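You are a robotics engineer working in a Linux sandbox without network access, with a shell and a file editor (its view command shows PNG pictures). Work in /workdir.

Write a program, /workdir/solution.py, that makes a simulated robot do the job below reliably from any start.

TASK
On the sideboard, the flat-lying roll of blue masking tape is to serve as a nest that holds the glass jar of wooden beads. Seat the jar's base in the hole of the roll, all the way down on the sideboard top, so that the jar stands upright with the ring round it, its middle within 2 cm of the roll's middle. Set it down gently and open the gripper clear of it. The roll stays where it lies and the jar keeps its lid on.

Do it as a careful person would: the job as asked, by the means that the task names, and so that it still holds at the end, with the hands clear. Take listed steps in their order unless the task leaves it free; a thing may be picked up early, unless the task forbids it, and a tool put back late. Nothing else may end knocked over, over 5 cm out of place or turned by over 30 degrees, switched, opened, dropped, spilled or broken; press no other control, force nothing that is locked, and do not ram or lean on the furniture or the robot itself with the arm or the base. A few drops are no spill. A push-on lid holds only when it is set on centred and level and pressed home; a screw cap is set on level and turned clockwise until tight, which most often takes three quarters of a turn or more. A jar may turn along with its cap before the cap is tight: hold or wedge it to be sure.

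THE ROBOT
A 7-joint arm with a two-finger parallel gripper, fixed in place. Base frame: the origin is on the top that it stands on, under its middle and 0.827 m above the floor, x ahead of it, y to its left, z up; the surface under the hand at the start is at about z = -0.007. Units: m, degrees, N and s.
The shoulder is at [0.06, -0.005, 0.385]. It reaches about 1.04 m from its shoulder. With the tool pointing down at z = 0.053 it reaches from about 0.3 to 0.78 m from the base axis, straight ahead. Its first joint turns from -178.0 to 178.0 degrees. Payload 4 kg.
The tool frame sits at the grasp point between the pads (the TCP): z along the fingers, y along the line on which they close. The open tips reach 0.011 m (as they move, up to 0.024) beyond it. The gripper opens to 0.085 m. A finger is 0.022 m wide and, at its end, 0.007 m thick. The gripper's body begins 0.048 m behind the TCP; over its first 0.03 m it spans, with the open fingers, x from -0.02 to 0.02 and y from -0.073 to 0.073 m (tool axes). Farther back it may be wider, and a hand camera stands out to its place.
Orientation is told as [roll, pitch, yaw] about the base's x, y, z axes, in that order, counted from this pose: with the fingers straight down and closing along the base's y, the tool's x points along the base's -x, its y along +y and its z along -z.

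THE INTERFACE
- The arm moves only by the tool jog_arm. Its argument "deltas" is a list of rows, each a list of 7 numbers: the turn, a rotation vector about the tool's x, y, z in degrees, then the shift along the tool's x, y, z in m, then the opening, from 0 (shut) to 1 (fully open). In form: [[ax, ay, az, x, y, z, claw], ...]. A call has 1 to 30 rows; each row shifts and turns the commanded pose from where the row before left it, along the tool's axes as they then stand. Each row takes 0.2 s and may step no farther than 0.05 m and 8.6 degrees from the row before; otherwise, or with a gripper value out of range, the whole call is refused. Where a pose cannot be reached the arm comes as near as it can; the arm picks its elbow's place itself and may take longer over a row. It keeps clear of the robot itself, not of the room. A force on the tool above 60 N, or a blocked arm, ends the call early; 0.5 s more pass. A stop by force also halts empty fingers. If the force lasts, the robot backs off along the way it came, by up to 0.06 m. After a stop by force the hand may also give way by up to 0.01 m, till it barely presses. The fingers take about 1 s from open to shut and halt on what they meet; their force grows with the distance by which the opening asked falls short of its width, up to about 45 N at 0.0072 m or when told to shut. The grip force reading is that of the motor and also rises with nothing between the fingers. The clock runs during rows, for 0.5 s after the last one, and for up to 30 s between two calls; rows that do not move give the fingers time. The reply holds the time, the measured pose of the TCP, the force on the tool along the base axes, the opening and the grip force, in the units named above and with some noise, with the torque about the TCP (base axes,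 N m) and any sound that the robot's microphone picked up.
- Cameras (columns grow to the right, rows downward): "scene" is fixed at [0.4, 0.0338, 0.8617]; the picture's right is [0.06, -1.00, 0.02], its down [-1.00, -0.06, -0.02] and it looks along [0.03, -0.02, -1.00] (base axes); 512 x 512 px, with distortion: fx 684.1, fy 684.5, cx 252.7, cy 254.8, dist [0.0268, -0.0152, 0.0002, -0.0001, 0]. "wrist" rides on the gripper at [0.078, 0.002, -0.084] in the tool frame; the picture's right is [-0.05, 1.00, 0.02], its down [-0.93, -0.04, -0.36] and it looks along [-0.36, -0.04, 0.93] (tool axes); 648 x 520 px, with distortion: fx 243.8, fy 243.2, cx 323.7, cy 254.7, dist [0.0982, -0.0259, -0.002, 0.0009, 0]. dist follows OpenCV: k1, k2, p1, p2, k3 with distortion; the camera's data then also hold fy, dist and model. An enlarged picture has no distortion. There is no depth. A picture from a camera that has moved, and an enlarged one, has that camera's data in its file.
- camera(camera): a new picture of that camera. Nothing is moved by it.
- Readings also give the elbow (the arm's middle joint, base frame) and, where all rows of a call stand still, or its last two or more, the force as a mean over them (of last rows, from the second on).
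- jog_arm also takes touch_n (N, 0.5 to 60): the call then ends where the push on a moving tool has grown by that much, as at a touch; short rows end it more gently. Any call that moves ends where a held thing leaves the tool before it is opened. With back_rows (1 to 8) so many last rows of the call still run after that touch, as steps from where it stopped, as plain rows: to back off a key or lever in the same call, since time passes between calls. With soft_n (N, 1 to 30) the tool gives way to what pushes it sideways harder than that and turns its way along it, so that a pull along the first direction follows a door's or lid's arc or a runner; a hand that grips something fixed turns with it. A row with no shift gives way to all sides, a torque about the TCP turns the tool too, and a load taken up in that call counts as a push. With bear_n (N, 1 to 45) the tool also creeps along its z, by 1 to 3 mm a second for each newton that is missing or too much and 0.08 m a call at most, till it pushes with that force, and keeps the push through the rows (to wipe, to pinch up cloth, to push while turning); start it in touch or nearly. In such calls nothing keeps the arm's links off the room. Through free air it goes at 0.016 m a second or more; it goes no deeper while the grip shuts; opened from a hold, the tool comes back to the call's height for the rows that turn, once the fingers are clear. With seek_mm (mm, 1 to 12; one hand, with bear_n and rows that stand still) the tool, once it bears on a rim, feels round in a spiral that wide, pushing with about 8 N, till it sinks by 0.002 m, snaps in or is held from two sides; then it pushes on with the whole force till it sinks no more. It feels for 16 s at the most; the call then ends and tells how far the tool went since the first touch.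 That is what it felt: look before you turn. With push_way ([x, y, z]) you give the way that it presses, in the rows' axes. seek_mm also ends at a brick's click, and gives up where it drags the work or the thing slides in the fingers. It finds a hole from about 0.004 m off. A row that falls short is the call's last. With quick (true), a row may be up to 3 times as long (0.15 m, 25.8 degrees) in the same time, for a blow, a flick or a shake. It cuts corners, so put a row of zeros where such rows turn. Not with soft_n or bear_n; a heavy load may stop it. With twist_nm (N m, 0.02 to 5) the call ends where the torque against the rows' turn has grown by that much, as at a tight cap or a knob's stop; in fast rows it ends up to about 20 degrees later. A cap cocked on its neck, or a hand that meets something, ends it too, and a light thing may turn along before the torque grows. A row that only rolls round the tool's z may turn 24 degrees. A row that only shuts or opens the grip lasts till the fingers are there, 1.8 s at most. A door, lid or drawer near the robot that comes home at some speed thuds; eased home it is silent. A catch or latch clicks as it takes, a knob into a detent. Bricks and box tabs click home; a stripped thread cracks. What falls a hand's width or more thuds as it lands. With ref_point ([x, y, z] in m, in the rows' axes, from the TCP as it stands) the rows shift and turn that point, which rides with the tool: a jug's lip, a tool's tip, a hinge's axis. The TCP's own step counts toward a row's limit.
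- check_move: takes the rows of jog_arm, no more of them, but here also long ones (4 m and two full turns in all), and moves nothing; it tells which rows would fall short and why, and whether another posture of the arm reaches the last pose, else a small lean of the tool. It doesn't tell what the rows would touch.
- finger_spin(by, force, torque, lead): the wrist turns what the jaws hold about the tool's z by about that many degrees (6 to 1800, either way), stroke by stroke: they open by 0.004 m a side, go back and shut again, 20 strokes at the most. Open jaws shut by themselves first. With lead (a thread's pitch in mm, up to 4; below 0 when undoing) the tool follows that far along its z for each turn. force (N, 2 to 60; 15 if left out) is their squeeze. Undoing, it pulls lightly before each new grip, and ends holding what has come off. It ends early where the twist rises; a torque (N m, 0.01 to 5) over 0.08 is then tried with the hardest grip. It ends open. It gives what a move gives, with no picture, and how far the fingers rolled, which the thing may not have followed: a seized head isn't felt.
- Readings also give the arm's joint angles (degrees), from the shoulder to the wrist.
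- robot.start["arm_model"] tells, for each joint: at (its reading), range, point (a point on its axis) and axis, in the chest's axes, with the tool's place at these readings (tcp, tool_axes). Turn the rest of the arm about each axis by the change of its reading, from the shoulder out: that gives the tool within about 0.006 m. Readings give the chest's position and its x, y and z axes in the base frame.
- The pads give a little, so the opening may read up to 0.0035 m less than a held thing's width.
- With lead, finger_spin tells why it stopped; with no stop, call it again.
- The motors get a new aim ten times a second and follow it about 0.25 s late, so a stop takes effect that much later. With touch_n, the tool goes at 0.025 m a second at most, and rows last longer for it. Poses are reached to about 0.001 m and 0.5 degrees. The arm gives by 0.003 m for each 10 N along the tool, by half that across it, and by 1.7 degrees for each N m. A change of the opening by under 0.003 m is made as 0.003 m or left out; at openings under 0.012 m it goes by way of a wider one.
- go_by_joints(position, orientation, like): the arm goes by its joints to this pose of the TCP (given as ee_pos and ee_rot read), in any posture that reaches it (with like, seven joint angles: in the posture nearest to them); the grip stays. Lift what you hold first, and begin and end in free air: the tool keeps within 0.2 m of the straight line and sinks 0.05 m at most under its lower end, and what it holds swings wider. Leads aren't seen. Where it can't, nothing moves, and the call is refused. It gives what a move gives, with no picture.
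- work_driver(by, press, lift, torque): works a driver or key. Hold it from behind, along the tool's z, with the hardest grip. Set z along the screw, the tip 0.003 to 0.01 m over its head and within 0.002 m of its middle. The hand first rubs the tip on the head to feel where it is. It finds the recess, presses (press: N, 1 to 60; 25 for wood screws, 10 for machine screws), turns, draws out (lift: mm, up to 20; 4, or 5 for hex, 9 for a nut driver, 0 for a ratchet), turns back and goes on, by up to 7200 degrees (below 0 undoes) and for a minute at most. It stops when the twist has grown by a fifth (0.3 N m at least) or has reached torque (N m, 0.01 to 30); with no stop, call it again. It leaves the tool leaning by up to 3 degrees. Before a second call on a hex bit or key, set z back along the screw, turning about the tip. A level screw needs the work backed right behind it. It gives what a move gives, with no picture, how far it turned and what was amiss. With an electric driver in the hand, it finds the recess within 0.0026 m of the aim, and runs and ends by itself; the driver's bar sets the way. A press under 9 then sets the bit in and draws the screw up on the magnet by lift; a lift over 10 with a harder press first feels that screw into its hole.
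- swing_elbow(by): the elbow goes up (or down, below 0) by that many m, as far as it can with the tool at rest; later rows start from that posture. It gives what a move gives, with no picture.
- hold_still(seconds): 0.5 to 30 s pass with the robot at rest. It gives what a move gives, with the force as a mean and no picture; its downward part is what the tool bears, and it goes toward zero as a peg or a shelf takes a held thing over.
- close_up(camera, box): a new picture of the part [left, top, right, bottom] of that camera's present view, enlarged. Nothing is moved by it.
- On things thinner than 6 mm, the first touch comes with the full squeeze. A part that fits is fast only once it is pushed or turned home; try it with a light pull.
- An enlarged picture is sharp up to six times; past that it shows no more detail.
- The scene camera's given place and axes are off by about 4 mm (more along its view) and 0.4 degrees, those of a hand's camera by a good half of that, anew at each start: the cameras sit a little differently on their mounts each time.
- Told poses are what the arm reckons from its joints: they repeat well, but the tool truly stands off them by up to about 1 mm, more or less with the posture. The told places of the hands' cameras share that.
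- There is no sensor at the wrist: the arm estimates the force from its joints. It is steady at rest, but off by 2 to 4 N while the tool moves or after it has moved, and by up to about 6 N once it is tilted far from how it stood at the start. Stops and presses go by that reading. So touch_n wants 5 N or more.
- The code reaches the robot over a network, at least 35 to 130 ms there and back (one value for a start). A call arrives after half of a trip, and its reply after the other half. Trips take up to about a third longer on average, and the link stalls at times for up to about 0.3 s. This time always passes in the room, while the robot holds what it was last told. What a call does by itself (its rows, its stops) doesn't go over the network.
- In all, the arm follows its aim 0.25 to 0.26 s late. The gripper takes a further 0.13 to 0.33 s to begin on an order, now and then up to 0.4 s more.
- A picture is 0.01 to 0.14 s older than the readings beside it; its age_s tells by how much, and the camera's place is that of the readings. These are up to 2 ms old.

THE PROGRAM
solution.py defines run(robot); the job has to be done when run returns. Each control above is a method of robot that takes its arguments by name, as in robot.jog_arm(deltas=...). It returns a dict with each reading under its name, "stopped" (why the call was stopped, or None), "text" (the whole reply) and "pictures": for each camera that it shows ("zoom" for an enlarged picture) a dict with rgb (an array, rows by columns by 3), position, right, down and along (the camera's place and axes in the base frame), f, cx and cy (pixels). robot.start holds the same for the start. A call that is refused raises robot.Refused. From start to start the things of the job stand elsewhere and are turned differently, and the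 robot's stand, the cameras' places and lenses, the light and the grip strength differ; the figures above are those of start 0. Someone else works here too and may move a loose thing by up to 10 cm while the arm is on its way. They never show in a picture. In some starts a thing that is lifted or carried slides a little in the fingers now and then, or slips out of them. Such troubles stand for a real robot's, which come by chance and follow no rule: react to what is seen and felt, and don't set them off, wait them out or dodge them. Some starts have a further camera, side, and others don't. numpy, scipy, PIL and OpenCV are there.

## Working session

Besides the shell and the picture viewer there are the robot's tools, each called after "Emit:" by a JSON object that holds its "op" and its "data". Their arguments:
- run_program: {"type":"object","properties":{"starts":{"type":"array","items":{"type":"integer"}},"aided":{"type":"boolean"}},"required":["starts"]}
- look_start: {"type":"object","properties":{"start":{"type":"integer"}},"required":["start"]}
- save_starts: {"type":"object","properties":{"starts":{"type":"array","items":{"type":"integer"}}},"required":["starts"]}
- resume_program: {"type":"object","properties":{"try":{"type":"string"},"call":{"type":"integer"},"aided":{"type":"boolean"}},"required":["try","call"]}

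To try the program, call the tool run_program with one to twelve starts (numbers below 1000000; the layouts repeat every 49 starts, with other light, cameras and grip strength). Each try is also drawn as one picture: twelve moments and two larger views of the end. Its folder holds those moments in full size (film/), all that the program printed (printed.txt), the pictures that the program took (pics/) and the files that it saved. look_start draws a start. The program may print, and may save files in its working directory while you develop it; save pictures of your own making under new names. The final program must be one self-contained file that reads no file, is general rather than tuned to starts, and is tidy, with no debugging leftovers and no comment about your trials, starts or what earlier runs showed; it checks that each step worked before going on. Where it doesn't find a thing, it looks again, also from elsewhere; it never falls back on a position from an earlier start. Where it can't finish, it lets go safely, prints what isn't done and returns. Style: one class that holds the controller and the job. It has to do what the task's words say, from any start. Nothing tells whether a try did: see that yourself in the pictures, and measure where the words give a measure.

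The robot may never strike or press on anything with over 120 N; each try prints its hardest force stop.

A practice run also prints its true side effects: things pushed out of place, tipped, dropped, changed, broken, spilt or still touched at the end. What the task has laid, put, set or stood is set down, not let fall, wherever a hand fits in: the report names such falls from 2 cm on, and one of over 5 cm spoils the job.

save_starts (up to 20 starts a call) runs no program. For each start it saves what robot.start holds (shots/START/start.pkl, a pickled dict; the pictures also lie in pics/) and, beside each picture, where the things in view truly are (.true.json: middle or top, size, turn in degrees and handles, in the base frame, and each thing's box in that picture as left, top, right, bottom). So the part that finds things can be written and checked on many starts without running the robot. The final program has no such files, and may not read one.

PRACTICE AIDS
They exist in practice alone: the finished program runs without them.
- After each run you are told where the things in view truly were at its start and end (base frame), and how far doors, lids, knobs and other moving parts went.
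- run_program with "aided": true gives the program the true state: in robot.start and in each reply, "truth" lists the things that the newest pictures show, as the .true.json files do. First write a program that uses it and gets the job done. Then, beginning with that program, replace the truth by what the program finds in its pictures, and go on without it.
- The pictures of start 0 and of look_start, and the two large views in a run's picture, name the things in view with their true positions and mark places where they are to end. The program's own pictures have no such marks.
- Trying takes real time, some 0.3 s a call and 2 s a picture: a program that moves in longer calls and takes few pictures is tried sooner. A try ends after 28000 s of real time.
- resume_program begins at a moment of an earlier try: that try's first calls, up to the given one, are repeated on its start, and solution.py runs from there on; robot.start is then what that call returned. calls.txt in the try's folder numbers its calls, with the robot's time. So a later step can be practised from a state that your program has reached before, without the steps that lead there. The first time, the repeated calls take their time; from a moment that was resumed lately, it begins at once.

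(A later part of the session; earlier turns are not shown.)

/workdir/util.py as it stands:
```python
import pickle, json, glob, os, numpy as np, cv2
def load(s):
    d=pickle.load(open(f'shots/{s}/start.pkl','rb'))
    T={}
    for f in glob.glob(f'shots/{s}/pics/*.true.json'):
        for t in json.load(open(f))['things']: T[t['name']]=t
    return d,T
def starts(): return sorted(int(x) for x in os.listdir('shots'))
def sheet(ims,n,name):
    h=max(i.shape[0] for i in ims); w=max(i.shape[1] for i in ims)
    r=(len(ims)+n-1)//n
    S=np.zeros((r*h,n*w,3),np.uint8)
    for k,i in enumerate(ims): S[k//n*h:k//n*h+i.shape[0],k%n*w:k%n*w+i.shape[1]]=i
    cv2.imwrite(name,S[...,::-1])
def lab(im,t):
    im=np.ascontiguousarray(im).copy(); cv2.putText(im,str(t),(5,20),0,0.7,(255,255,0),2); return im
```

```bash
cd /workdir && sed -n 1,460p core.py
```

```text
"""Seat the jar of beads in the hole of the roll of masking tape.

The roll's hole and the jar's lid are level circles. Each is measured from four wrist views,
which also give the camera's mounting error and a height map of what stands nearby. The lid
sits loosely, so the jar is gripped from the side, well down on its glass. It is carried low,
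watched for sliding, lowered by touch, and measured once more after it has been let go.

A circle is an array (x, y, z, radius). A pose is (x, y, z, heading, tilt): the heading is the
direction in which the hand's camera stands out, and the tilt turns the fingers from straight
down toward that direction, both in degrees.
"""
from itertools import product

import cv2
import numpy as np
from scipy.optimize import least_squares
from scipy.sparse.csgraph import connected_components
from scipy.spatial import cKDTree
from scipy.spatial.transform import Rotation

UP = np.array([0.0, 0.0, 1.0])
FINGERS_DOWN = np.diag([-1.0, 1.0, -1.0])

# Rough height and radius of each thing's circle; they only set the scale of the search.
ROUGH = {"roll": (0.020, 0.041), "jar": (0.118, 0.035)}
ROLL_OUTSIDE = 1.38     # the roll's outer radius over that of the tape's inner edge
ROLL_HEIGHT = 0.6       # a first guess at its height, in the same measure
LID_SIDE = 0.009        # from the lid's upper edge to its lower edge

VOXEL = 0.005
SURVEY_HEIGHT = 0.30
CLEAR_HEIGHT = 0.24     # the hand is over everything on the sideboard
CLEAR_TILT = 55         # the hand's tilt at that height, which the wrist can still bend to
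GRIP_TILT = 72
STAND_OFF = 0.085       # from the grip back along the fingers, to where they are clear of the jar
CARRY_GAP = 0.013       # the jar's base over the top of the roll
MAX_SLIDE = 0.016       # after more slide than this, the jar is stood down and gripped anew

# Places to search from: bearing from the workplace's middle, distance out, and the hand's turn.
LOOKOUTS = ((0, 0.42, 100), (15, 0.58, 140), (-5, 0.58, 60), (25, 0.33, 60))

# The hand as balls: x, y, z in the tool frame, and radius.
HAND = np.array([[0, 0.046, 0, 0.013], [0, -0.046, 0, 0.013],
                 [0, 0.054, -0.035, 0.021], [0, -0.054, -0.035, 0.021],
                 [0, 0.054, -0.07, 0.023], [0, -0.054, -0.07, 0.023],
                 [0, 0, -0.10, 0.045], [0, 0, -0.15, 0.048], [0, 0, -0.21, 0.05],
                 [0, 0, -0.26, 0.05], [0, 0, -0.31, 0.055],
                 [0.085, 0, -0.10, 0.03], [-0.04, 0, -0.105, 0.026], [0.05, 0, -0.165, 0.045]])

# The robot's own deck and mast: the x range, y range and top of each, as far as the hand can meet them.
BODY = (((-0.10, 0.125), (-0.13, 0.215), 0.10), ((-0.075, -0.015), (0.13, 0.19), 0.25))
MAST = (-0.045, 0.16)
MAST_ROOM = ((0.60, 0.75), (0.095, 0.15))   # heights, and how far the arm keeps from the mast there


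class NestJob:
    """Controls the arm and does the job. A step that goes wrong raises RuntimeError."""

    def __init__(self, robot):
        self.robot = robot
        self.state = robot.start

        model = robot.start["arm_model"]
        shoulder, elbow, wrist = (np.array(model["point"][i]) for i in (1, 3, 5))
        self.links = np.linalg.norm([elbow - shoulder, wrist - elbow, model["tcp"] - wrist], axis=1)
        self.shoulder = np.array([*model["point"][0][:2], shoulder[2]]) + robot.start["chest position"]
        self.limits = np.array(model["range"]).T

        self.place = self.axes = self.heading = self.tilt = None    # the commanded pose
        self.claw = 1.0
        self.adopt_measured_pose()

        pictures = robot.start["pictures"]
        self.fixed_cameras = [name for name in pictures if name != "wrist"]
        steepest = min((pictures[name] for name in self.fixed_cameras), key=lambda view: view["along"][2])
        eye, along = np.array(steepest["position"]), np.array(steepest["along"])
        self.work = eye - along * eye[2] / along[2]     # the middle of the workplace

        self.mount = np.zeros(6)    # shift and turn that correct the wrist camera's given pose
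        self.surveys = []           # every accepted survey, for the mount's sake
        self.latest = {}            # the newest survey of each thing
        self.expected = {}          # where each thing was last seen or left
        self.table = None           # height of the sideboard top
        self.obstacles = None
        self.open_side = 1          # 1 if the sideboard's front is on the arm's left, else -1
        self.held = None            # how the jar sits in the hand

    # ---------------------------------------------------------------- motion

    @staticmethod
    def attitude(heading, tilt):
        """The tool's axes, as columns, for a heading and a tilt."""
        turn = Rotation.from_euler("xyz", [0, tilt, heading + 180], degrees=True)
        return turn.as_matrix() @ FINGERS_DOWN

    @staticmethod
    def direction(degrees):
        return np.array([np.cos(np.radians(degrees)), np.sin(np.radians(degrees))])

    @staticmethod
    def apart(a, b):
        """Level distance between points."""
        return np.linalg.norm(np.asarray(a)[..., :2] - np.asarray(b)[..., :2], axis=-1)

    def bearing(self, point):
        return np.degrees(np.arctan2(point[1] - self.shoulder[1], point[0] - self.shoulder[0]))

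    def tool_pose(self):
        """The measured place and axes of the tool."""
        turn = Rotation.from_euler("xyz", self.state["ee_rot"], degrees=True)
        return np.array(self.state["ee_pos"]), turn.as_matrix() @ FINGERS_DOWN

    def adopt(self, pose):
        self.place, (self.heading, self.tilt) = np.array(pose[:3]), pose[3:]
        self.axes = self.attitude(self.heading, self.tilt)

    def adopt_measured_pose(self):
        self.place, self.axes = self.tool_pose()
        bearing, closing = self.bearing(self.place), self.axes[:, 1]
        turn = np.degrees(np.arctan2(closing[0], -closing[1])) - bearing
        self.heading, self.tilt = bearing + (turn + 180) % 360 - 180, self.state["ee_rot"][1]

    def posture(self, pose):
        """Joint angles for a pose. The elbow is up, or swung aside just enough to clear the mast."""
        def ball_joint(turn, way):
            return np.array([np.arctan2(way * turn[1, 2], way * turn[0, 2]), way * np.arccos(turn[2, 2]),
                             np.arctan2(-way * turn[2, 1], -way * turn[2, 0])])

        upper, fore, hand = self.links
        axes = self.attitude(*pose[3:])
        wrist = pose[:3] - hand * axes[:, 2] - self.shoulder
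        span, slew = np.linalg.norm(wrist), np.arctan2(wrist[1], wrist[0])
        bend = np.arccos(np.clip((span ** 2 - upper ** 2 - fore ** 2) / (2 * upper * fore), -1, 1))
        lift = np.arccos(wrist[2] / span) - np.arctan2(fore * np.sin(bend), upper + fore * np.cos(bend))
        for swing in np.radians(np.arange(0, 41, 5)):
            arm = Rotation.from_rotvec(swing * wrist / span) * Rotation.from_euler("ZY", [slew, lift])
            points = self.shoulder + np.linspace([0 * wrist, wrist], upper * arm.apply(UP), 15)
            if np.all(self.apart(points, MAST) > np.interp(points[..., 2], *MAST_ROOM)):
                break
        forearm = (arm * Rotation.from_euler("Y", bend)).as_matrix()
        wrist_way = -1 if pose[4] > 0 else 1    # bent back, it keeps a tilted hand's last joint in range
        return np.degrees([*ball_joint(arm.as_matrix(), np.sign(lift)), bend,
                           *ball_joint(forearm.T @ axes * [-1, -1, 1], wrist_way) * [-1, 1, 1]])

    def pose_of(self, joints):
        """The tool's place and axes at these joint angles."""
        place, turn = self.shoulder, Rotation.identity()
        for link, roll, bend in zip(self.links, joints[:6:2] * [1, -1, -1], joints[1::2]):
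            turn = turn * Rotation.from_euler("ZY", [roll, bend], degrees=True)
            place = place + link * turn.apply(UP)
        return place, (turn * Rotation.from_euler("Z", 180 - joints[6], degrees=True)).as_matrix()

    def rows_through(self, poses):
        """The rows that lead from the commanded pose through these poses."""
        place, axes, rows = self.place, self.axes, []
        for pose in np.array(poses):
            ahead = self.attitude(*pose[3:])
            turn = Rotation.from_matrix(axes.T @ ahead).as_rotvec(degrees=True)
            rows.append([*turn.tolist(), *((pose[:3] - place) @ axes).tolist(), self.claw])
            place, axes = pose[:3], ahead
        return rows

    def in_reach(self, poses):
        return "would fall short" not in self.robot.check_move(deltas=self.rows_through(poses))["text"]

    def move(self, pose, speed=0.2, touch=None):
        """Go straight to a pose, or to just a place. Returns why the move was stopped, or None."""
        start = np.array([*self.place, self.heading, self.tilt])
        goal = np.array([*pose, *start[len(pose):]])
        shift, turn = (np.linalg.norm(part) for part in np.split(goal - start, [3]))
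        count = int(max(shift / (0.2 * speed), turn / 5)) + 1
        options = {"touch_n": touch} if touch else {}
        for poses in np.split(np.linspace(start, goal, count + 1)[1:], range(30, count, 30)):
            self.state = self.robot.jog_arm(deltas=self.rows_through(poses), **options)
            self.adopt(poses[-1])
            if self.state["stopped"] or np.linalg.norm(self.tool_pose()[0] - self.place) > 0.006:
                self.adopt_measured_pose()
                return self.state["stopped"] or "the arm fell short"
        return None

    def go(self, pose, **options):
        """A move that has to arrive."""
        stopped = self.move(pose, **options)
        if stopped:
            raise RuntimeError(f"a move did not arrive ({stopped})")

    def travel(self, pose):
        """Go by the joints from one high pose to another, in legs that keep the hand up."""
        goal = self.posture(pose)
        if pose[4] == 0 and self.axes[2, 2] < -0.999 and abs(goal[6] - self.state["joint angles"][6]) > 120:
            # Arrive before making a wide turn, which would sweep the camera past the wall.
            self.move([*pose[:3], self.heading + self.bearing(pose) - self.bearing(self.place)])
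        start = np.array(self.state["joint angles"])
        for joints in np.linspace(start, goal, int(np.abs(goal - start)[:6].max() / 60) + 2)[1:]:
            via, axes = self.pose_of(joints)
            via[2] = max(via[2], CLEAR_HEIGHT)
            angles = Rotation.from_matrix(axes @ FINGERS_DOWN).as_euler("xyz", degrees=True)
            self.state = self.robot.go_by_joints(position=via.tolist(), orientation=angles.tolist(),
                                                 like=joints.tolist())
            self.adopt_measured_pose()
            if self.state["stopped"]:
                raise RuntimeError(f"a move did not arrive ({self.state['stopped']})")
        self.adopt(pose)

    def set_claw(self, opening):
        self.claw = opening
        self.state = self.robot.jog_arm(deltas=[[0, 0, 0, 0, 0, 0, opening]] * 3)

    def rise(self):
        if self.place[2] < CLEAR_HEIGHT - 0.01:
            self.move([*self.place[:2], CLEAR_HEIGHT, self.heading, min(self.tilt, CLEAR_TILT)], speed=0.1)

    # -------------------------------------------------------------- pictures

    def look(self, camera="wrist"):
        return self.prepare(camera, self.robot.camera(camera=camera)["pictures"][camera])

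    def prepare(self, camera, picture):
        """A picture with its log colours and a mask of what the hand does not hide."""
        view = dict(picture, on_wrist=camera == "wrist", tool=self.tool_pose())
        view["axes"] = np.array([picture[key] for key in ("right", "down", "along")], float)
        view["colour"] = np.log(cv2.GaussianBlur(picture["rgb"].astype(np.float32), (0, 0), 0.7) + 8)
        view["clear"] = np.ones(picture["rgb"].shape[:2], np.float32)
        if view["on_wrist"]:
            tcp, axes = view["tool"]
            boxes = [((-0.02, 0.02), (-0.08, 0.08), (-0.09, -0.048))]
            for side in (-1, 1):
                boxes += [((-0.014, 0.014), (side * 0.038, side * 0.058), (-0.03, 0.015)),
                          ((-0.022, 0.022), (side * 0.036, side * 0.08), (-0.06, -0.022))]
            for box in boxes:
                self.hide(view, tcp + np.array(list(product(*box))) @ axes.T)
        return view

    def hide(self, view, points):
        """Mask out the convex body that these points span."""
        cv2.fillConvexPoly(view["clear"], cv2.convexHull(self.project(view, points).astype(np.int32)), 0)

    def hide_jar(self, view, base, top):
        rim = base[:2] + (self.jar[3] + 0.001) * self.direction(np.arange(0, 360, 15)).T
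        self.hide(view, np.array([[*point, z] for point in rim for z in (base[2] + 0.003, top)]))

    def eye(self, view, mount=None):
        """The camera's place and its axes, as rows, with the mounting error taken out."""
        if not view["on_wrist"]:
            return np.asarray(view["position"]), view["axes"]
        mount = self.mount if mount is None else mount
        return (view["position"] + mount[:3] @ view["axes"],
                Rotation.from_rotvec(mount[3:]).as_matrix() @ view["axes"])

    def project(self, view, points):
        place, axes = self.eye(view)
        local = (points - place) @ axes.T
        depth = np.maximum(local[..., 2], 1e-3)
        x, y = local[..., 0] / depth, local[..., 1] / depth
        k1, k2, p1, p2, k3 = view.get("dist", np.zeros(5))
        r2 = np.minimum(x * x + y * y, 3.0)
        in_field = r2 < 3.0
        gain = 1 + r2 * (k1 + r2 * (k2 + r2 * k3))
        u = x * gain + in_field * (2 * p1 * x * y + p2 * (r2 + 2 * x * x))
        v = y * gain + in_field * (2 * p2 * x * y + p1 * (r2 + 2 * y * y))
        pixels = [view["f"] * u + view["cx"], view.get("fy", view["f"]) * v + view["cy"]]
        return np.stack(pixels, -1).clip(-9999, 9999)

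    def sample(self, view, x, y, z):
        """Log colours at a grid of points, and which of the points are in sight."""
        pixels = self.project(view, np.stack(np.broadcast_arrays(x, y, z), -1)).astype(np.float32)
        colour = cv2.remap(view["colour"], pixels, None, cv2.INTER_LINEAR, borderMode=cv2.BORDER_REPLICATE)
        return colour, cv2.remap(view["clear"], pixels, None, cv2.INTER_LINEAR) > 0.99

    def at_height(self, view, circle, height):
        """The circle at another height that looks the same in this view."""
        apex = np.append(self.eye(view)[0], 0)
        return apex + (circle - apex) * (height - apex[2]) / (circle[2] - apex[2])

    # ------------------------------------------------------- finding circles

    def candidates(self, view, name, middle, span, height):
        """The likeliest circles of a thing within span of middle, as (score, circle)."""
        cell, radius = 0.002, ROUGH[name][1]
        steps = np.arange(-span - 0.09, span + 0.09, cell)
        x, y = np.meshgrid(middle[0] + steps, middle[1] + steps)
        colour, seen = self.sample(view, x, y, height)
        red, green, blue = cv2.split(colour)
        kernel_x, kernel_y = np.meshgrid(*[np.arange(-45, 46) * cell] * 2)
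        distance, angle = np.hypot(kernel_x, kernel_y), np.arctan2(kernel_y, kernel_x)

        def band(image, inner, outer, weight=1.0):
            """The image's mean over a ring round each point."""
            ring = (distance >= inner) & (distance <= outer)
            return cv2.filter2D((image * seen).astype(np.float32), -1, weight * ring / ring.sum(),
                                borderType=cv2.BORDER_CONSTANT)

        if name == "roll":
            # A blue ring with no blue inside or outside it.
            tape = np.clip((blue - red - 0.2) / 0.25, 0, 1)
            radii = radius * np.array([0.88, 0.96, 1.04, 1.12])
            scores = [(band(tape, 1.03 * r, 1.33 * r) - band(tape, 0.7 * r, 0.95 * r)
                       - band(tape, 1.65 * r, 1.9 * r)) / np.maximum(band(seen, 1.03 * r, 1.33 * r), 0.5)
                      for r in radii]
        else:
            # A plain, warm disc whose colour edges run round it.
            tone = np.dstack([0.5 * green, (red + green) / 2 - blue, red - green])
            dx, dy = (cv2.Sobel(tone, -1, *order, scale=0.125) for order in ((1, 0), (0, 1)))
            energy = (dx * dx + dy * dy).sum(2) + 0.015 ** 2
            square, slant = (dx * dx - dy * dy).sum(2) / energy, (2 * dx * dy).sum(2) / energy
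            warm = band((red - blue > 0.22) & (green - blue > 0.05), 0, 0.75 * radius) ** 2
            plain = np.clip(2 - band(np.minimum(np.sqrt(energy), 0.1), 0, 0.7 * radius) / 0.03, 0, 1)
            radii = radius * np.linspace(0.8, 1.25, 11)
            scores = [warm * plain * (band(square, r - 0.0015, r + 0.0015, np.cos(2 * angle))
                                      + band(slant, r - 0.0015, r + 0.0015, np.sin(2 * angle)))
                      for r in radii]

        best, size = np.max(scores, 0), np.argmax(scores, 0)
        best[np.hypot(x - middle[0], y - middle[1]) > span] = 0
        found = []
        while best.max() > 0.3 and len(found) < 4:
            peak = np.unravel_index(best.argmax(), best.shape)
            found.append((best[peak], np.array([x[peak], y[peak], height, radii[size[peak]]])))
            best[np.hypot(x - x[peak], y - y[peak]) < 0.03] = 0
        return found

    def trace(self, view, name, circle, keep_radius=False):
        """Fit a circle to the edge near it. Returns it and the share of it that lies on an edge."""
        circle = np.array(circle, float)
        eye = self.eye(view)[0]
        pixel = max(np.linalg.norm(circle[:3] - eye) / view["f"], 0.0005)
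        angles = np.linspace(0, 2 * np.pi, 120, endpoint=False)
        spokes = np.arange(len(angles))
        outward = np.c_[np.cos(angles), np.sin(angles)]
        design = np.c_[outward, np.full(len(angles), not keep_radius)]
        offsets, step = np.linspace(-0.006, 0.006, 81, retstep=True)
        for slack in (0.004, 0.0025, 0.0015):
            # Where the lid's side faces the camera, its outline is its lower edge.
            lower = (name == "jar") & (outward @ (eye[:2] - circle[:2]) > circle[3])
            x, y = (circle[i] + np.outer(outward[:, i], circle[3] + offsets) for i in (0, 1))
            colour, seen = self.sample(view, x, y, (circle[2] - LID_SIDE * lower)[:, None])
            level = np.exp(colour) / np.exp(colour).mean(1, keepdims=True)
            level = cv2.GaussianBlur(level, (0, 0), sigmaX=0.6 * pixel / step, sigmaY=0.7)
            red, green, blue = np.moveaxis(np.gradient(level, axis=1) * pixel / step, 2, 0)
            if name == "roll":
                edge = (blue - red) / 4
            else:
                edge = np.linalg.norm([0.4 * green, (red + green) / 2 - blue, red - green], axis=0)
            peaks = edge * (edge >= np.maximum(np.roll(edge, 1, 1), np.roll(edge, -1, 1)))
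            pick = (peaks * np.exp(-0.5 * (offsets / slack) ** 2))[:, 1:-1].argmax(1) + 1
            good = seen[spokes, pick] & (peaks[spokes, pick] > 0.015)
            if good.sum() < 14:
                return circle, 0.0
            weight = 1.0 * good
            for tolerance in (3, 2, 1, 1, 0.5, 0.5, 0.5):
                change = np.linalg.lstsq(design * weight[:, None], offsets[pick] * weight, rcond=None)[0]
                miss = (design @ change - offsets[pick]) / max(pixel, 0.001)
                weight = good / (1 + (miss / tolerance) ** 2)
            circle[[0, 1, 3]] += change
        return circle, float(np.mean(good & (np.abs(miss) < 0.7)))

    def find(self, view, name, middle, span, height=None):
        """The best circle of a thing in one view, as (score, circle), or (0, None)."""
        found = [(0.0, None)]
        for score, rough in self.candidates(view, name, middle, span, height or ROUGH[name][0]):
            circle, share = self.trace(view, name, rough)
            if name == "jar" and self.is_hole(view, circle):
                continue
            found.append(((score + share) / 2, circle))
        return max(found, key=lambda entry: entry[0])

    def is_hole(self, view, circle):
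        """Whether a wooden disc is just the sideboard, seen through the roll."""
        seen = self.at_height(view, circle, self.roll[2])
        return self.apart(seen, self.roll) < 0.025 and seen[3] < 1.07 * self.roll[3]

    # ------------------------------------------------------------- measuring

    @property
    def roll(self):
        return self.latest["roll"]["circle"]

    @roll.setter
    def roll(self, circle):
        self.latest["roll"], self.expected["roll"] = dict(self.latest["roll"], circle=circle), circle

    @property
    def jar(self):
        return self.latest["jar"]["circle"]

    @property
    def jar_height(self):
        return min(survey["circle"][2] for survey in self.surveys if survey["name"] == "jar") - self.table

    def locate(self, name, views):
        """Find and measure a thing: where it is expected, then by these views, then by new ones."""
        if name in self.expected and self.survey(name, self.expected[name]):
            return
        tried = []
        for lookout in (None, *LOOKOUTS):
            if lookout:
                bearing = self.bearing(self.work) + lookout[0]
                spot = self.shoulder[:2] + lookout[1] * self.direction(bearing)
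                self.travel([*spot, SURVEY_HEIGHT, bearing + lookout[2], 0])
                views = [self.look(camera) for camera in ["wrist", *self.fixed_cameras]]
            hints = [self.find(view, name, self.work, 0.55) for view in views]
            for score, hint in sorted(hints, key=lambda entry: -entry[0]):
                if score < 0.5 or sum(self.apart(hint, place) < 0.05 for place in tried) >= 1 + (score > 0.62):
                    continue
                tried.append(hint)
                if self.survey(name, hint):
                    return
        raise RuntimeError(f"the {name} was not found")

    def survey(self, name, hint):
        """Measure a thing from the four corners of a rectangle. Returns whether the views agree."""
        bearing, out = self.bearing(hint), self.apart(hint, self.shoulder)
        middle = self.shoulder[:2] + np.clip(out, 0.30, 0.63) * self.direction(bearing)
        heading = bearing + np.interp(out, [0.3, 0.6], [70, 105])
        first = 45 if self.heading - self.bearing(self.place) > heading - bearing else -45
        views, sightings = [], []
        for shift, turn in ((0.03, first), (-0.035, first), (-0.035, -first), (0.03, -first)):
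            self.travel([*(middle + shift * self.direction(heading)), SURVEY_HEIGHT, heading + turn, 0])
            views.append(self.look())
            score, circle = self.find(views[-1], name, hint, 0.14)
            if score > 0.55:
                sightings.append(self.sighting(views[-1], circle))

        choices = [sightings] + [sightings[:i] + sightings[i + 1:] for i in range(len(sightings))]
        for chosen in choices:
            survey = {"name": name, "views": views, "sightings": chosen,
                      "circle": np.array([*hint[:2], *ROUGH[name]])}
            if len(chosen) >= 3 and self.adjust(self.surveys + [survey]):
                self.surveys.append(survey)
                self.latest[name], self.expected[name] = survey, survey["circle"]
                return True
        return False

    def sighting(self, view, circle):
        """A circle as the camera saw it: its middle in the camera's axes, and its radius."""
        place, axes = self.eye(view)
        return view, np.linalg.solve(axes.T, circle[:3] - place), circle[3]

    def adjust(self, surveys):
        """Fit the camera's mount and the circles to all sightings; keep the fit if it is sound."""
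        def misses(unknowns):
            rows = [unknowns[:3] / 0.003, unknowns[3:6] / np.radians(0.25)]
            for survey, circle in zip(surveys, unknowns[6:].reshape(-1, 4)):
                for view, middle, radius in survey["sightings"]:
                    place, axes = self.eye(view, unknowns[:6])
                    ray = middle @ axes
                    scale = (circle[2] - place[2]) / ray[2]
                    rows.append(np.append((place + scale * ray - circle[:3])[:2],
                                          scale * radius - circle[3]) / 0.0004)
            return np.concatenate(rows)

        fit = least_squares(misses, np.concatenate([self.mount] + [s["circle"] for s in surveys]),
                            x_scale=0.01)
        circles = fit.x[6:].reshape(-1, 4)
        oddness = np.abs(circles[:, 2:] - [ROUGH[s["name"]] for s in surveys]) / [0.05, 0.009]
        if np.abs(fit.fun).max() > 4 or oddness.max() > 1:
            return False
        self.mount = fit.x[:6]
        for survey, circle in zip(surveys, circles):
            survey["circle"] = circle
```

```bash
cd /workdir && sed -n 460,1000p core.py; cat shim.py
```

```text
            survey["circle"] = circle
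        return True

    def glimpse_roll(self):
        """Measure the roll by what shows of it past the standing jar. Returns whether enough did."""
        fits = []
        for view in self.latest["jar"]["views"]:
            self.hide_jar(view, np.array([*self.jar[:2], self.table]), self.jar[2])
            fits.append(self.trace(view, "roll", self.roll, keep_radius=True))
        circle, share = max(fits, key=lambda fit: fit[1])
        if share > 0.25:
            self.roll = circle
        return share > 0.25

    def take_stock(self, views):
        """Measure where the roll and the jar are now."""
        if "jar" in self.expected and self.apart(self.expected["jar"], self.roll) < 0.06:
            self.locate("jar", views)
            if self.table is not None and self.glimpse_roll():
                return
        self.locate("roll", views)
        fixed = [self.look(camera) for camera in self.fixed_cameras]
        self.locate("jar", fixed + self.latest["roll"]["views"][::3])

    def point_cloud(self, views):
        """Points on textured surfaces: each view is matched with its two neighbours, level by level."""
        focal, half = 170, 190
        slope_x, slope_y = np.meshgrid(*[np.arange(-half, half + 1) / focal] * 2)
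        eyes = [self.eye(view)[0] for view in views]
        textures, contrasts = [], []
        for view, eye in zip(views, eyes):
            colour, seen = self.sample(view, eye[0] + slope_x, eye[1] + slope_y, eye[2] - 1)
            grey = colour.mean(2)
            detail = (grey - cv2.GaussianBlur(grey, (0, 0), 2.5))
            detail *= cv2.erode(seen.astype(np.uint8), np.ones((9, 9)))
            contrasts.append(np.abs(detail))
            textures.append(detail / np.sqrt(cv2.blur(detail * detail, (7, 7)) + 0.006 ** 2))

        nearness, levels = np.linspace(0.7, 7.5, 130), np.arange(130, dtype=np.int16)
        clouds = []
        for own, (eye, texture) in enumerate(zip(eyes, textures)):
            power = cv2.blur(texture * texture, (9, 9)) + 0.02
            match = np.ones((len(nearness), *texture.shape), np.float32)
            for other, (level, depth) in product((own - 1, (own + 1) % len(views)), enumerate(1 / nearness)):
                other_depth = depth + eyes[other][2] - eye[2]
                scale = depth / other_depth
                shift = half * (1 - scale) + focal * (eye - eyes[other])[:2] / other_depth
                moved = cv2.warpAffine(textures[other], np.c_[scale * np.eye(2), shift], texture.shape,
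                                       flags=cv2.INTER_LINEAR | cv2.WARP_INVERSE_MAP)
                likeness = cv2.blur(texture * moved, (9, 9))
                likeness /= np.sqrt(power * (cv2.blur(moved * moved, (9, 9)) + 0.02))
                np.minimum(match[level], likeness, out=match[level])
            level = match[1:-1].argmax(0) + 1
            below, best, above = (np.take_along_axis(match, level[None] + i, 0)[0] for i in (-1, 0, 1))
            match[np.abs(levels[:, None, None] - level.astype(np.int16)) <= 4] = 0
            sure = (best > 0.7) & (best > match.max(0) + 0.15) & (contrasts[own] > 0.008)
            peak = level + 0.5 * (above - below) / np.maximum(2 * best - above - below, 1e-3)
            rays = np.c_[slope_x[sure], slope_y[sure], -np.ones(sure.sum())]
            clouds.append(eye + rays / np.interp(peak[sure], levels, nearness)[:, None])

        # A point counts only where another view's matching has found points as well.
        kept = []
        for own, cloud in enumerate(clouds):
            others = cKDTree(np.vstack(clouds[:own] + clouds[own + 1:]))
            kept.append(cloud[others.query(cloud, k=[6], distance_upper_bound=0.006)[0][:, 0] < 0.006])
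        return np.vstack(kept), np.repeat(eyes, [len(cloud) for cloud in kept], axis=0)

    @staticmethod
    def clusters(points, gap):
        """A label for each point; points within gap of each other share theirs."""
        tree = cKDTree(points)
        return connected_components(tree.sparse_distance_matrix(tree, gap, output_type="coo_matrix"))[1]

    def map_surroundings(self):
        """Measure the sideboard's height, and model everything else on it as solid columns."""
        clouds = [self.point_cloud(survey["views"]) for survey in self.latest.values()]
        points, eyes = (np.vstack(part) for part in zip(*clouds))
        in_roll = self.apart(points, self.roll) < ROLL_OUTSIDE * self.roll[3] + 0.015
        in_jar = self.apart(points, self.jar) < self.jar[3] + 0.012
        other = ~(in_roll & (points[:, 2] < self.roll[2] + 0.02)) & ~in_jar

        self.table = self.roll[2] - ROLL_HEIGHT * self.roll[3]
        level = points[other & (np.abs(points[:, 2] - self.table) < 0.007), 2]
        if len(level) > 200:
            self.table = np.median(level)

        raised = np.flatnonzero(other & (points[:, 2] > self.table + 0.013))
        raised = raised[np.unique(np.round(points[raised] / VOXEL), axis=0, return_index=True)[1]]
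        label = self.clusters(points[raised], 0.012)
        raised = raised[np.bincount(label)[label] >= 40]
        solid = [points[raised]]
        tall = raised[points[raised, 2] > self.table + 0.035]
        label = self.clusters(points[tall, :2], 0.03)
        for group in (tall[label == i] for i in np.unique(label)):
            solid.append(self.block_behind(points[group], eyes[group]))

        # The other things stand along the wall, so the side without them is the open front.
        things = np.vstack(solid)[:, :2] - self.shoulder[:2]
        left = self.direction(self.bearing((self.jar + self.roll) / 2) + 90)
        sides = np.sign(things[np.linalg.norm(things, axis=1) > 0.3] @ left)
        self.open_side = -1 if sides.sum() > 0.8 * len(sides) else 1

        for (x0, x1), (y0, y1), top in BODY:
            solid.append(list(product(np.arange(x0, x1, VOXEL), np.arange(y0, y1, VOXEL), [top])))
        tops = np.unique(np.round(np.vstack(solid) / VOXEL), axis=0)
        columns = np.vstack([tops[tops[:, 2] >= drop] - drop * UP for drop in range(0, 52, 2)])
        self.obstacles = cKDTree(VOXEL * np.unique(columns, axis=0))

    def block_behind(self, points, eyes):
        """The top of the block that a tall, wide face belongs to: plain sides give no points."""
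        normals = self.direction(np.arange(180)).T
        counts = [np.histogram(points[:, :2] @ normal, 500, (-1.5, 1.5))[0] for normal in normals]
        normal = normals[np.square(counts).sum(1).argmax()]
        normal = normal * np.sign(np.median((eyes - points)[:, :2] @ normal))
        sideways = np.array([-normal[1], normal[0]])
        out, along = points[:, :2] @ normal, points[:, :2] @ sideways
        top = np.percentile(points[:, 2], 99)
        if top < self.jar[2] or np.ptp(along) < 0.08:
            return np.empty((0, 3))
        out, along = np.meshgrid(np.median(out) - np.arange(0, 0.16, 0.01),
                                 np.linspace(along.min() - 0.008, along.max() + 0.008, 30))
        flat = np.outer(out, normal) + np.outer(along, sideways)
        return np.c_[flat, np.full(len(flat), top + 0.02)]

    # -------------------------------------------------------------- planning

    def way_in(self, spot, heading):
        """The poses that lead to a grip on the jar at this spot: high, stood off, and gripping."""
        # The TCP stops just short of the jar's axis, for the palm's sake, and so low that a
        # sliding jar meets the sideboard before its lid meets the pads.
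        grip = np.append(spot[:2] - 0.003 * self.direction(heading), self.jar[2] - 0.55 * self.jar_height)
        off = grip - STAND_OFF * self.attitude(heading, GRIP_TILT)[:, 2]
        return np.array([[*off[:2], CLEAR_HEIGHT, heading, CLEAR_TILT],
                         [*off, heading, GRIP_TILT], [*grip, heading, GRIP_TILT]])

    def clearance(self, pose):
        """The least gap between the hand, with any jar in it, and the things around."""
        axes = self.attitude(*pose[3:])
        balls = np.c_[pose[:3] + HAND[:, :3] @ axes.T, HAND[:, 3]]
        outside = np.c_[self.apart(balls, self.roll) - ROLL_OUTSIDE * self.roll[3], balls[:, 2] - self.roll[2]]
        to_roll = np.linalg.norm(np.maximum(outside, 0), axis=1) - balls[:, 3]
        if self.held:
            base = pose[:3] + axes @ self.held["base"]
            balls = np.vstack([balls, [[*(base + up * UP), self.jar[3]]
                                       for up in np.linspace(0.02, self.jar_height, 5)]])
        gaps = self.obstacles.query(balls[:, :3], distance_upper_bound=0.12)[0] - balls[:, 3]
        return min(gaps.min(), 4 * to_roll.min(), 0.06)     # the roll is known better than the rest

    def headings(self, spot):
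        """A few distinct headings that reach the jar at a spot, those with most room first."""
        low, high = self.limits + [[4], [-4]]
        options = []
        for turn in range(30, 176, 5):
            heading = self.bearing(spot) - self.open_side * turn
            way = self.way_in(spot, heading)
            joints = np.array([self.posture(pose) for pose in way])
            stretch = max(50 - joints[:, 3].min(), 0)
            if stretch < 28 and np.all((low < joints) & (joints < high)):
                tight = max(0.045 - min(self.clearance(pose) for pose in way[1:]), 0) / 0.015
                options.append((tight ** 2 + (abs(turn - 70) + stretch) / 150, heading))
        chosen = []
        for _, heading in sorted(options):
            if all(abs(heading - other) > 12 for other in chosen):
                chosen.append(heading)
        return chosen[:4]

    def route_cost(self, start, via, end):
        """A route's length, plus a penalty for where it is tight for a carried or a sunken jar."""
        poses = np.vstack([np.linspace(start, via, 9), np.linspace(via, end, 9)])
        sunk = [0, 0, self.roll[2] + CARRY_GAP - self.table, 0, 0]
        gaps = np.array([[self.clearance(pose), self.clearance(pose - sunk)] for pose in poses])
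        tight = np.maximum([0.025, 0.005] - gaps, 0) @ [10, 1]
        return round(self.apart(start, via) + self.apart(via, end) + tight.max() + tight.mean(), 3)

    def plan_route(self, spot):
        """Poses that take the jar to over a spot, past the things around."""
        for heading in self.headings(spot):
            _, off, grip = self.way_in(spot, heading)
            end = grip + [0, 0, self.roll[2] + CARRY_GAP - self.table, 0, 0]
            start = np.array([*self.place[:2], end[2], self.heading, GRIP_TILT])
            across = np.array([start[1] - end[1], end[0] - start[0], 0, 0, 0]) / max(self.apart(start, end), 1e-6)
            vias = [start + (end - start) * [along, along, 0, turned, 0] + aside * across
                    for aside in (0, 0.02, -0.02, 0.04, -0.04, 0.07, -0.07, 0.11, -0.11)
                    for along, turned in ((0.5, 0.5), (0.25, 0), (0.25, 0.5), (0.75, 0.5), (0.75, 1))]
            via = vias[np.argmin([self.route_cost(start, via, end) for via in vias])]
            if self.in_reach([start, via, end, grip, off]):
                return via, end
        raise RuntimeError("the place for the jar is out of reach")

    # ---------------------------------------------------- the jar in the hand

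    def sight_lid(self, view, middle, deepest):
        """The lid's middle, going by its size in one close view, or None if it is not near this one."""
        eye = self.eye(view)[0]
        fits = [self.trace(view, "jar", [*(middle - drop * UP), self.jar[3]], keep_radius=True)
                for drop in np.arange(-0.008, deepest, 0.002)]
        circle, share = max(fits, key=lambda fit: fit[1])
        for _ in range(2):
            circle, share = self.trace(view, "jar", circle)
            circle = self.at_height(view, circle, eye[2] + (circle[2] - eye[2]) * self.jar[3] / circle[3])
        return circle[:3] if share > 0.35 else None

    def has_jar(self):
        return self.held is not None and self.state["grip_width"] > self.held["width"] - 0.008

    def check_hold(self):
        """Make sure of the grip and measure how the jar has moved in it. Returns the view taken."""
        if not self.has_jar():
            raise RuntimeError("the jar slipped out of the fingers")
        view = self.look()
        tcp, axes = view["tool"]
        unmoved = tcp + axes @ self.held["lid"]
        lid = self.sight_lid(view, unmoved, 0.06)
        self.held["upright"] = lid is not None and self.apart(lid, unmoved) < 0.004
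        if lid is not None:
            self.held["slide"] = unmoved[2] - lid[2]
        self.expected["jar"] = base = self.jar_base()
        self.hide_jar(view, base, base[2] + self.jar_height)
        return view

    def jar_base(self):
        """Where the middle of the held jar's base is."""
        tcp, axes = self.tool_pose()
        return tcp + axes @ self.held["base"] - self.held["slide"] * UP

    def place_for(self, base):
        """The place to command so that the held jar's base comes to this point."""
        return self.place + base - self.jar_base()

    # --------------------------------------------------------------- the job

    def line_up(self):
        """Bring the hand high before the jar. Returns the poses that lead on to the grip."""
        for heading in self.headings(self.jar):
            high, off, grip = self.way_in(self.jar, heading)
            try:
                self.travel(high)
            except self.robot.Refused:
                continue
            if self.in_reach([off, grip]):
                return (high + off) / 2, off, (off + grip) / 2, grip
        raise RuntimeError("the jar is out of reach")

    def check_jar(self):
        """Make sure that the jar stands where it was measured. Returns its lid's middle as seen."""
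        lid = self.sight_lid(self.look(), self.jar[:3], 0.008)
        if lid is None or self.apart(lid, self.jar) > 0.008:
            raise RuntimeError("the jar is no longer seen where it was measured")
        return lid

    def pick_up(self):
        """Close in on the jar step by step, and grip it."""
        for pose in self.line_up():
            self.check_jar()
            self.go(pose, speed=0.05, touch=8)
        self.check_jar()
        self.set_claw(0.0)
        if abs(self.state["grip_width"] - 2 * self.jar[3]) > 0.006:
            raise RuntimeError("the fingers did not close on the jar")
        tcp, axes = self.tool_pose()
        self.held = {"width": self.state["grip_width"], "slide": 0.0, "upright": True,
                     "lid": (self.check_jar() - tcp) @ axes,
                     "base": (self.jar[:3] - self.jar_height * UP - tcp) @ axes}

    def keep_aloft(self, strict=True):
        """Bring the jar's base to just over the height of the roll. Returns the last view."""
        for _ in range(5):
            view = self.check_hold()
            if strict and not (self.held["upright"] and self.held["slide"] < MAX_SLIDE):
                raise RuntimeError("the jar has slipped in the fingers")
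            missing = self.roll[2] + CARRY_GAP - self.jar_base()[2]
            if missing < 0.004:
                return view
            self.go(self.place + missing * UP, speed=0.05)
        raise RuntimeError("the jar keeps sliding")

    def gap_to_roll(self, spot):
        """The level gap between the roll and the jar, if the jar were at this spot."""
        return self.apart(spot, self.roll) - ROLL_OUTSIDE * self.roll[3] - self.jar[3]

    def carry(self, spot, strict=True):
        """Take the jar to over a spot in stages, short ones at the roll, checking the hold."""
        route = self.plan_route(spot)
        view = self.keep_aloft(strict)
        for goal in route:
            share = 0
            while share < 1:
                here = np.array([*self.place, self.heading, self.tilt])
                stage = np.clip(self.gap_to_roll(self.jar_base()) - 0.005, 0.017, 0.12)
                left = self.apart(here, goal)
                share = 1 if left < stage + 0.004 else stage / left
                self.go(here + share * (goal - here) * [1, 1, 0, 1, 1], speed=0.08)
                view = self.keep_aloft(strict)
        return view

    def check_roll(self, view):
        """Make sure that the roll shows on both sides of the jar, and follow it if it has shifted."""
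        for side in (-1, 1):
            outward = self.direction(self.heading + side * np.linspace(95, 120, 9))
            x, y = (self.roll[i] + np.outer(outward[i], [1.12, 1.18, 1.24]) * self.roll[3] for i in (0, 1))
            red, _, blue = cv2.split(self.sample(view, x, y, self.roll[2])[0])
            if np.median(blue - red) < 0.15:
                del self.expected["roll"]
                raise RuntimeError("the roll is no longer seen where it was measured")
        circle, share = self.trace(view, "roll", self.roll, keep_radius=True)
        if share > 0.12 and self.apart(circle, self.roll) > 0.004:
            self.roll = circle

    def lower(self):
        """Lower the jar slowly until it bears on something. Returns whether that is the sideboard."""
        self.move(self.place_for([*self.jar_base()[:2], self.table - 0.008]), speed=0.012, touch=6)
        self.check_hold()
        return abs(self.jar_base()[2] - self.table) < 0.005

    def seat(self):
        """Carry the jar to the roll and lower it through the hole, down to the sideboard."""
        view = self.carry(self.roll)
        for nudge, turn in ((0, 0), (0.003, 0), (0.003, 180), (0.003, 90), (0.003, 270)):
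            self.check_roll(view)
            aim = self.roll[:2] + nudge * self.direction(self.heading + turn)
            for gap in (0.009, 0.005):
                self.move(self.place_for([*aim, self.roll[2] + gap]), speed=0.02, touch=8)
            if self.lower():
                return
            view = self.keep_aloft()
        raise RuntimeError("the jar would not go into the roll")

    def free_spot(self):
        """The nearest place known to be bare, on the way back to where the jar was picked up."""
        if "roll" in self.expected:
            for spot in np.linspace(self.jar_base()[:2], self.jar[:2], 25):
                if self.gap_to_roll(spot) > 0.008 and self.clearance(self.way_in(spot, self.heading)[2]) > 0.012:
                    return spot
        return self.jar[:2]

    def stand_down(self):
        """After a setback, stand the jar on the sideboard if it is still held."""
        try:
            if self.has_jar() and self.jar_base()[2] > self.table + 0.005:
                spot = self.free_spot()
                if self.apart(spot, self.jar_base()) > 0.003:
                    self.carry(spot, strict=False)
        finally:
            for _ in range(3):
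                if not self.has_jar() or self.lower():
                    break

    def let_go(self):
        """Open the fingers, draw them back from round the jar, and raise the hand."""
        self.held = None
        self.set_claw(1.0)
        if self.state["grip_width"] < 0.082:
            self.state = self.robot.hold_still(seconds=1.0)
        if "jar" in self.latest and self.place[2] < self.jar[2]:
            back = max(STAND_OFF - self.apart(self.place, self.expected["jar"]), 0)
            self.move(self.place - back * self.axes[:, 2], speed=0.06)
        self.rise()

    def is_seated(self):
        """Whether the measured lid is over the roll's middle and as low as on the bare top."""
        lowest = min(survey["circle"][2] for survey in self.surveys if survey["name"] == "jar")
        return self.apart(self.jar, self.roll) < 0.008 and self.jar[2] < lowest + 0.008

    def run(self):
        setbacks = (RuntimeError, self.robot.Refused)
        views = [self.prepare(*entry) for entry in self.robot.start["pictures"].items()]
        trouble = "the jar was not seen standing in the roll"
        self.rise()
        for rounds_left in reversed(range(8)):
            try:
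                self.take_stock(views)
                if self.is_seated():
                    print("Done: the jar stands in the roll, "
                          f"{1000 * self.apart(self.jar, self.roll):.0f} mm off its middle.")
                    return
                if not rounds_left:
                    break
                self.map_surroundings()
                self.pick_up()
                self.seat()
                self.let_go()
            except setbacks as setback:
                trouble = str(setback)
                print(f"Setback: {trouble}.")
                for step in (self.stand_down, self.let_go):
                    try:
                        step()
                    except setbacks as further:
                        print(f"While backing out: {further}.")
            views = [self.look(camera) for camera in ["wrist", *self.fixed_cameras]]
        print(f"Not done: the jar is not seated in the roll, because {trouble}.")


def run(robot):
    NestJob(robot).run()


class _Spy:
    def __init__(s, robot):
        s._r = robot; s.start = robot.start; s.Refused = robot.Refused; s.log = []; s.last = robot.start; s.T = {}; s.job = None
        s.note('start', robot.start)
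    def note(s, tag, rep):
        tr = rep.get('truth') or []
        for t in (tr['things'] if isinstance(tr, dict) else tr): s.T[t['name']] = t
        if 'ee_pos' in rep: s.last = rep
        T = dict(s.T); j = s.job
        if j: T['_est'] = {**{k: v['circle'].copy() for k, v in j.latest.items()}, 'table': j.table, 'slide': j.held and j.held['slide'], 'mount': j.mount.copy(), 'heading': j.heading, 'lean': j.tilt or 0}
        s.log.append((tag, rep, {k: v for k, v in s.last.items() if k != 'pictures'}, T))
    def __getattr__(s, name):
        import sys
        def call(**kw):
            f = sys._getframe(1); names = []
            while f and f.f_code.co_name != 'run': names.append(f.f_code.co_name); f = f.f_back
            rep = getattr(s._r, name)(**kw); s.note('/'.join(names[::-1]), rep); return rep
        return call


def run(robot):
    import pickle
    spy = _Spy(robot); spy.job = NestJob(spy)
    try: spy.job.run()
    finally: pickle.dump(spy.log, open('log.pkl', 'wb'))
```

```bash
cd /workdir && cat core.py shim.py > solution.py && cat t9.py t8.py && cat runs/013_start31/printed.txt
```

```text
import sys,pickle,numpy as np
for d in sys.argv[1:]:
    L=pickle.load(open(d+'/log.pkl','rb')); print(d); z0=None; prev=0; show=0
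    for i,(t,r,l,T) in enumerate(L):
        if t.endswith('pick_up/set_claw') or t.endswith('grip/set_claw'): z0=l['ee_pos'][2]-T['bead jar']['centre'][2]; prev=0; show=0; print('  grip',i,l['t'],l['grasp_force'],'tilt',T['_est']['lean'],np.round(l['joint angles']).astype(int))
        if 'check_hold' in t:
            e=T['_est']; j=T['bead jar']; n=L[i+1][3]['_est']['slide']; tr=l['ee_pos'][2]-j['centre'][2]-z0
            if abs(tr-prev)>.002 or (n is not None and abs(n-tr)>.002): show=2
            if show: print('  ',i,t[:-16][-24:],l['t'],'w',l['grip_width'],'g',l['grasp_force'],'slide',round(tr*1e3),'est',n and round(n*1e3,1),'J',j['centre'],j['tilt'],'off',np.round((np.array(j['centre'])-l['ee_pos'])[:2]*1e3,1)); show-=1
            prev=tr
        if 'would fall' in r.get('text',''): print('  ',i,t,l['ee_pos'],l['joint angles'],r['text'][:500])
        if r.get('stopped') and 'lower' not in t: print('  ',i,t,l['ee_pos'],r['stopped'][:200])
from util import *
import sys
L=pickle.load(open(sys.argv[1]+'/log.pkl','rb')); ims=[]
for i,(t,r,l,T) in enumerate(L):
    if i and 'survey' not in t or 'travel' in t and i>40:
        e=T['_est']; j=T['bead jar']
        if 'ee_pos' in r and not t.endswith('look'): print(i,t[-20:],l['t'],l['ee_pos'],np.round(l['joint angles']).astype(int),'F',l['wrist_force'][2],'sl',e['slide'] and round(e['slide']*1e3,1),j['centre'],j['tilt'],(r['stopped'] or '')[:20])
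        elif t.endswith('look') and ('pick' in t or 'seat' in t):
            for c,p in r['pictures'].items(): ims.append(lab(cv2.resize(p['rgb'],(432,346)),f'{i} {t[-16:]}'))
sheet(ims[:16],4,'pics/a.png')
Setback: the jar has slipped in the fingers.
Setback: the jar has slipped in the fingers.
Done: the jar stands in the roll, 1 mm off its middle.
```

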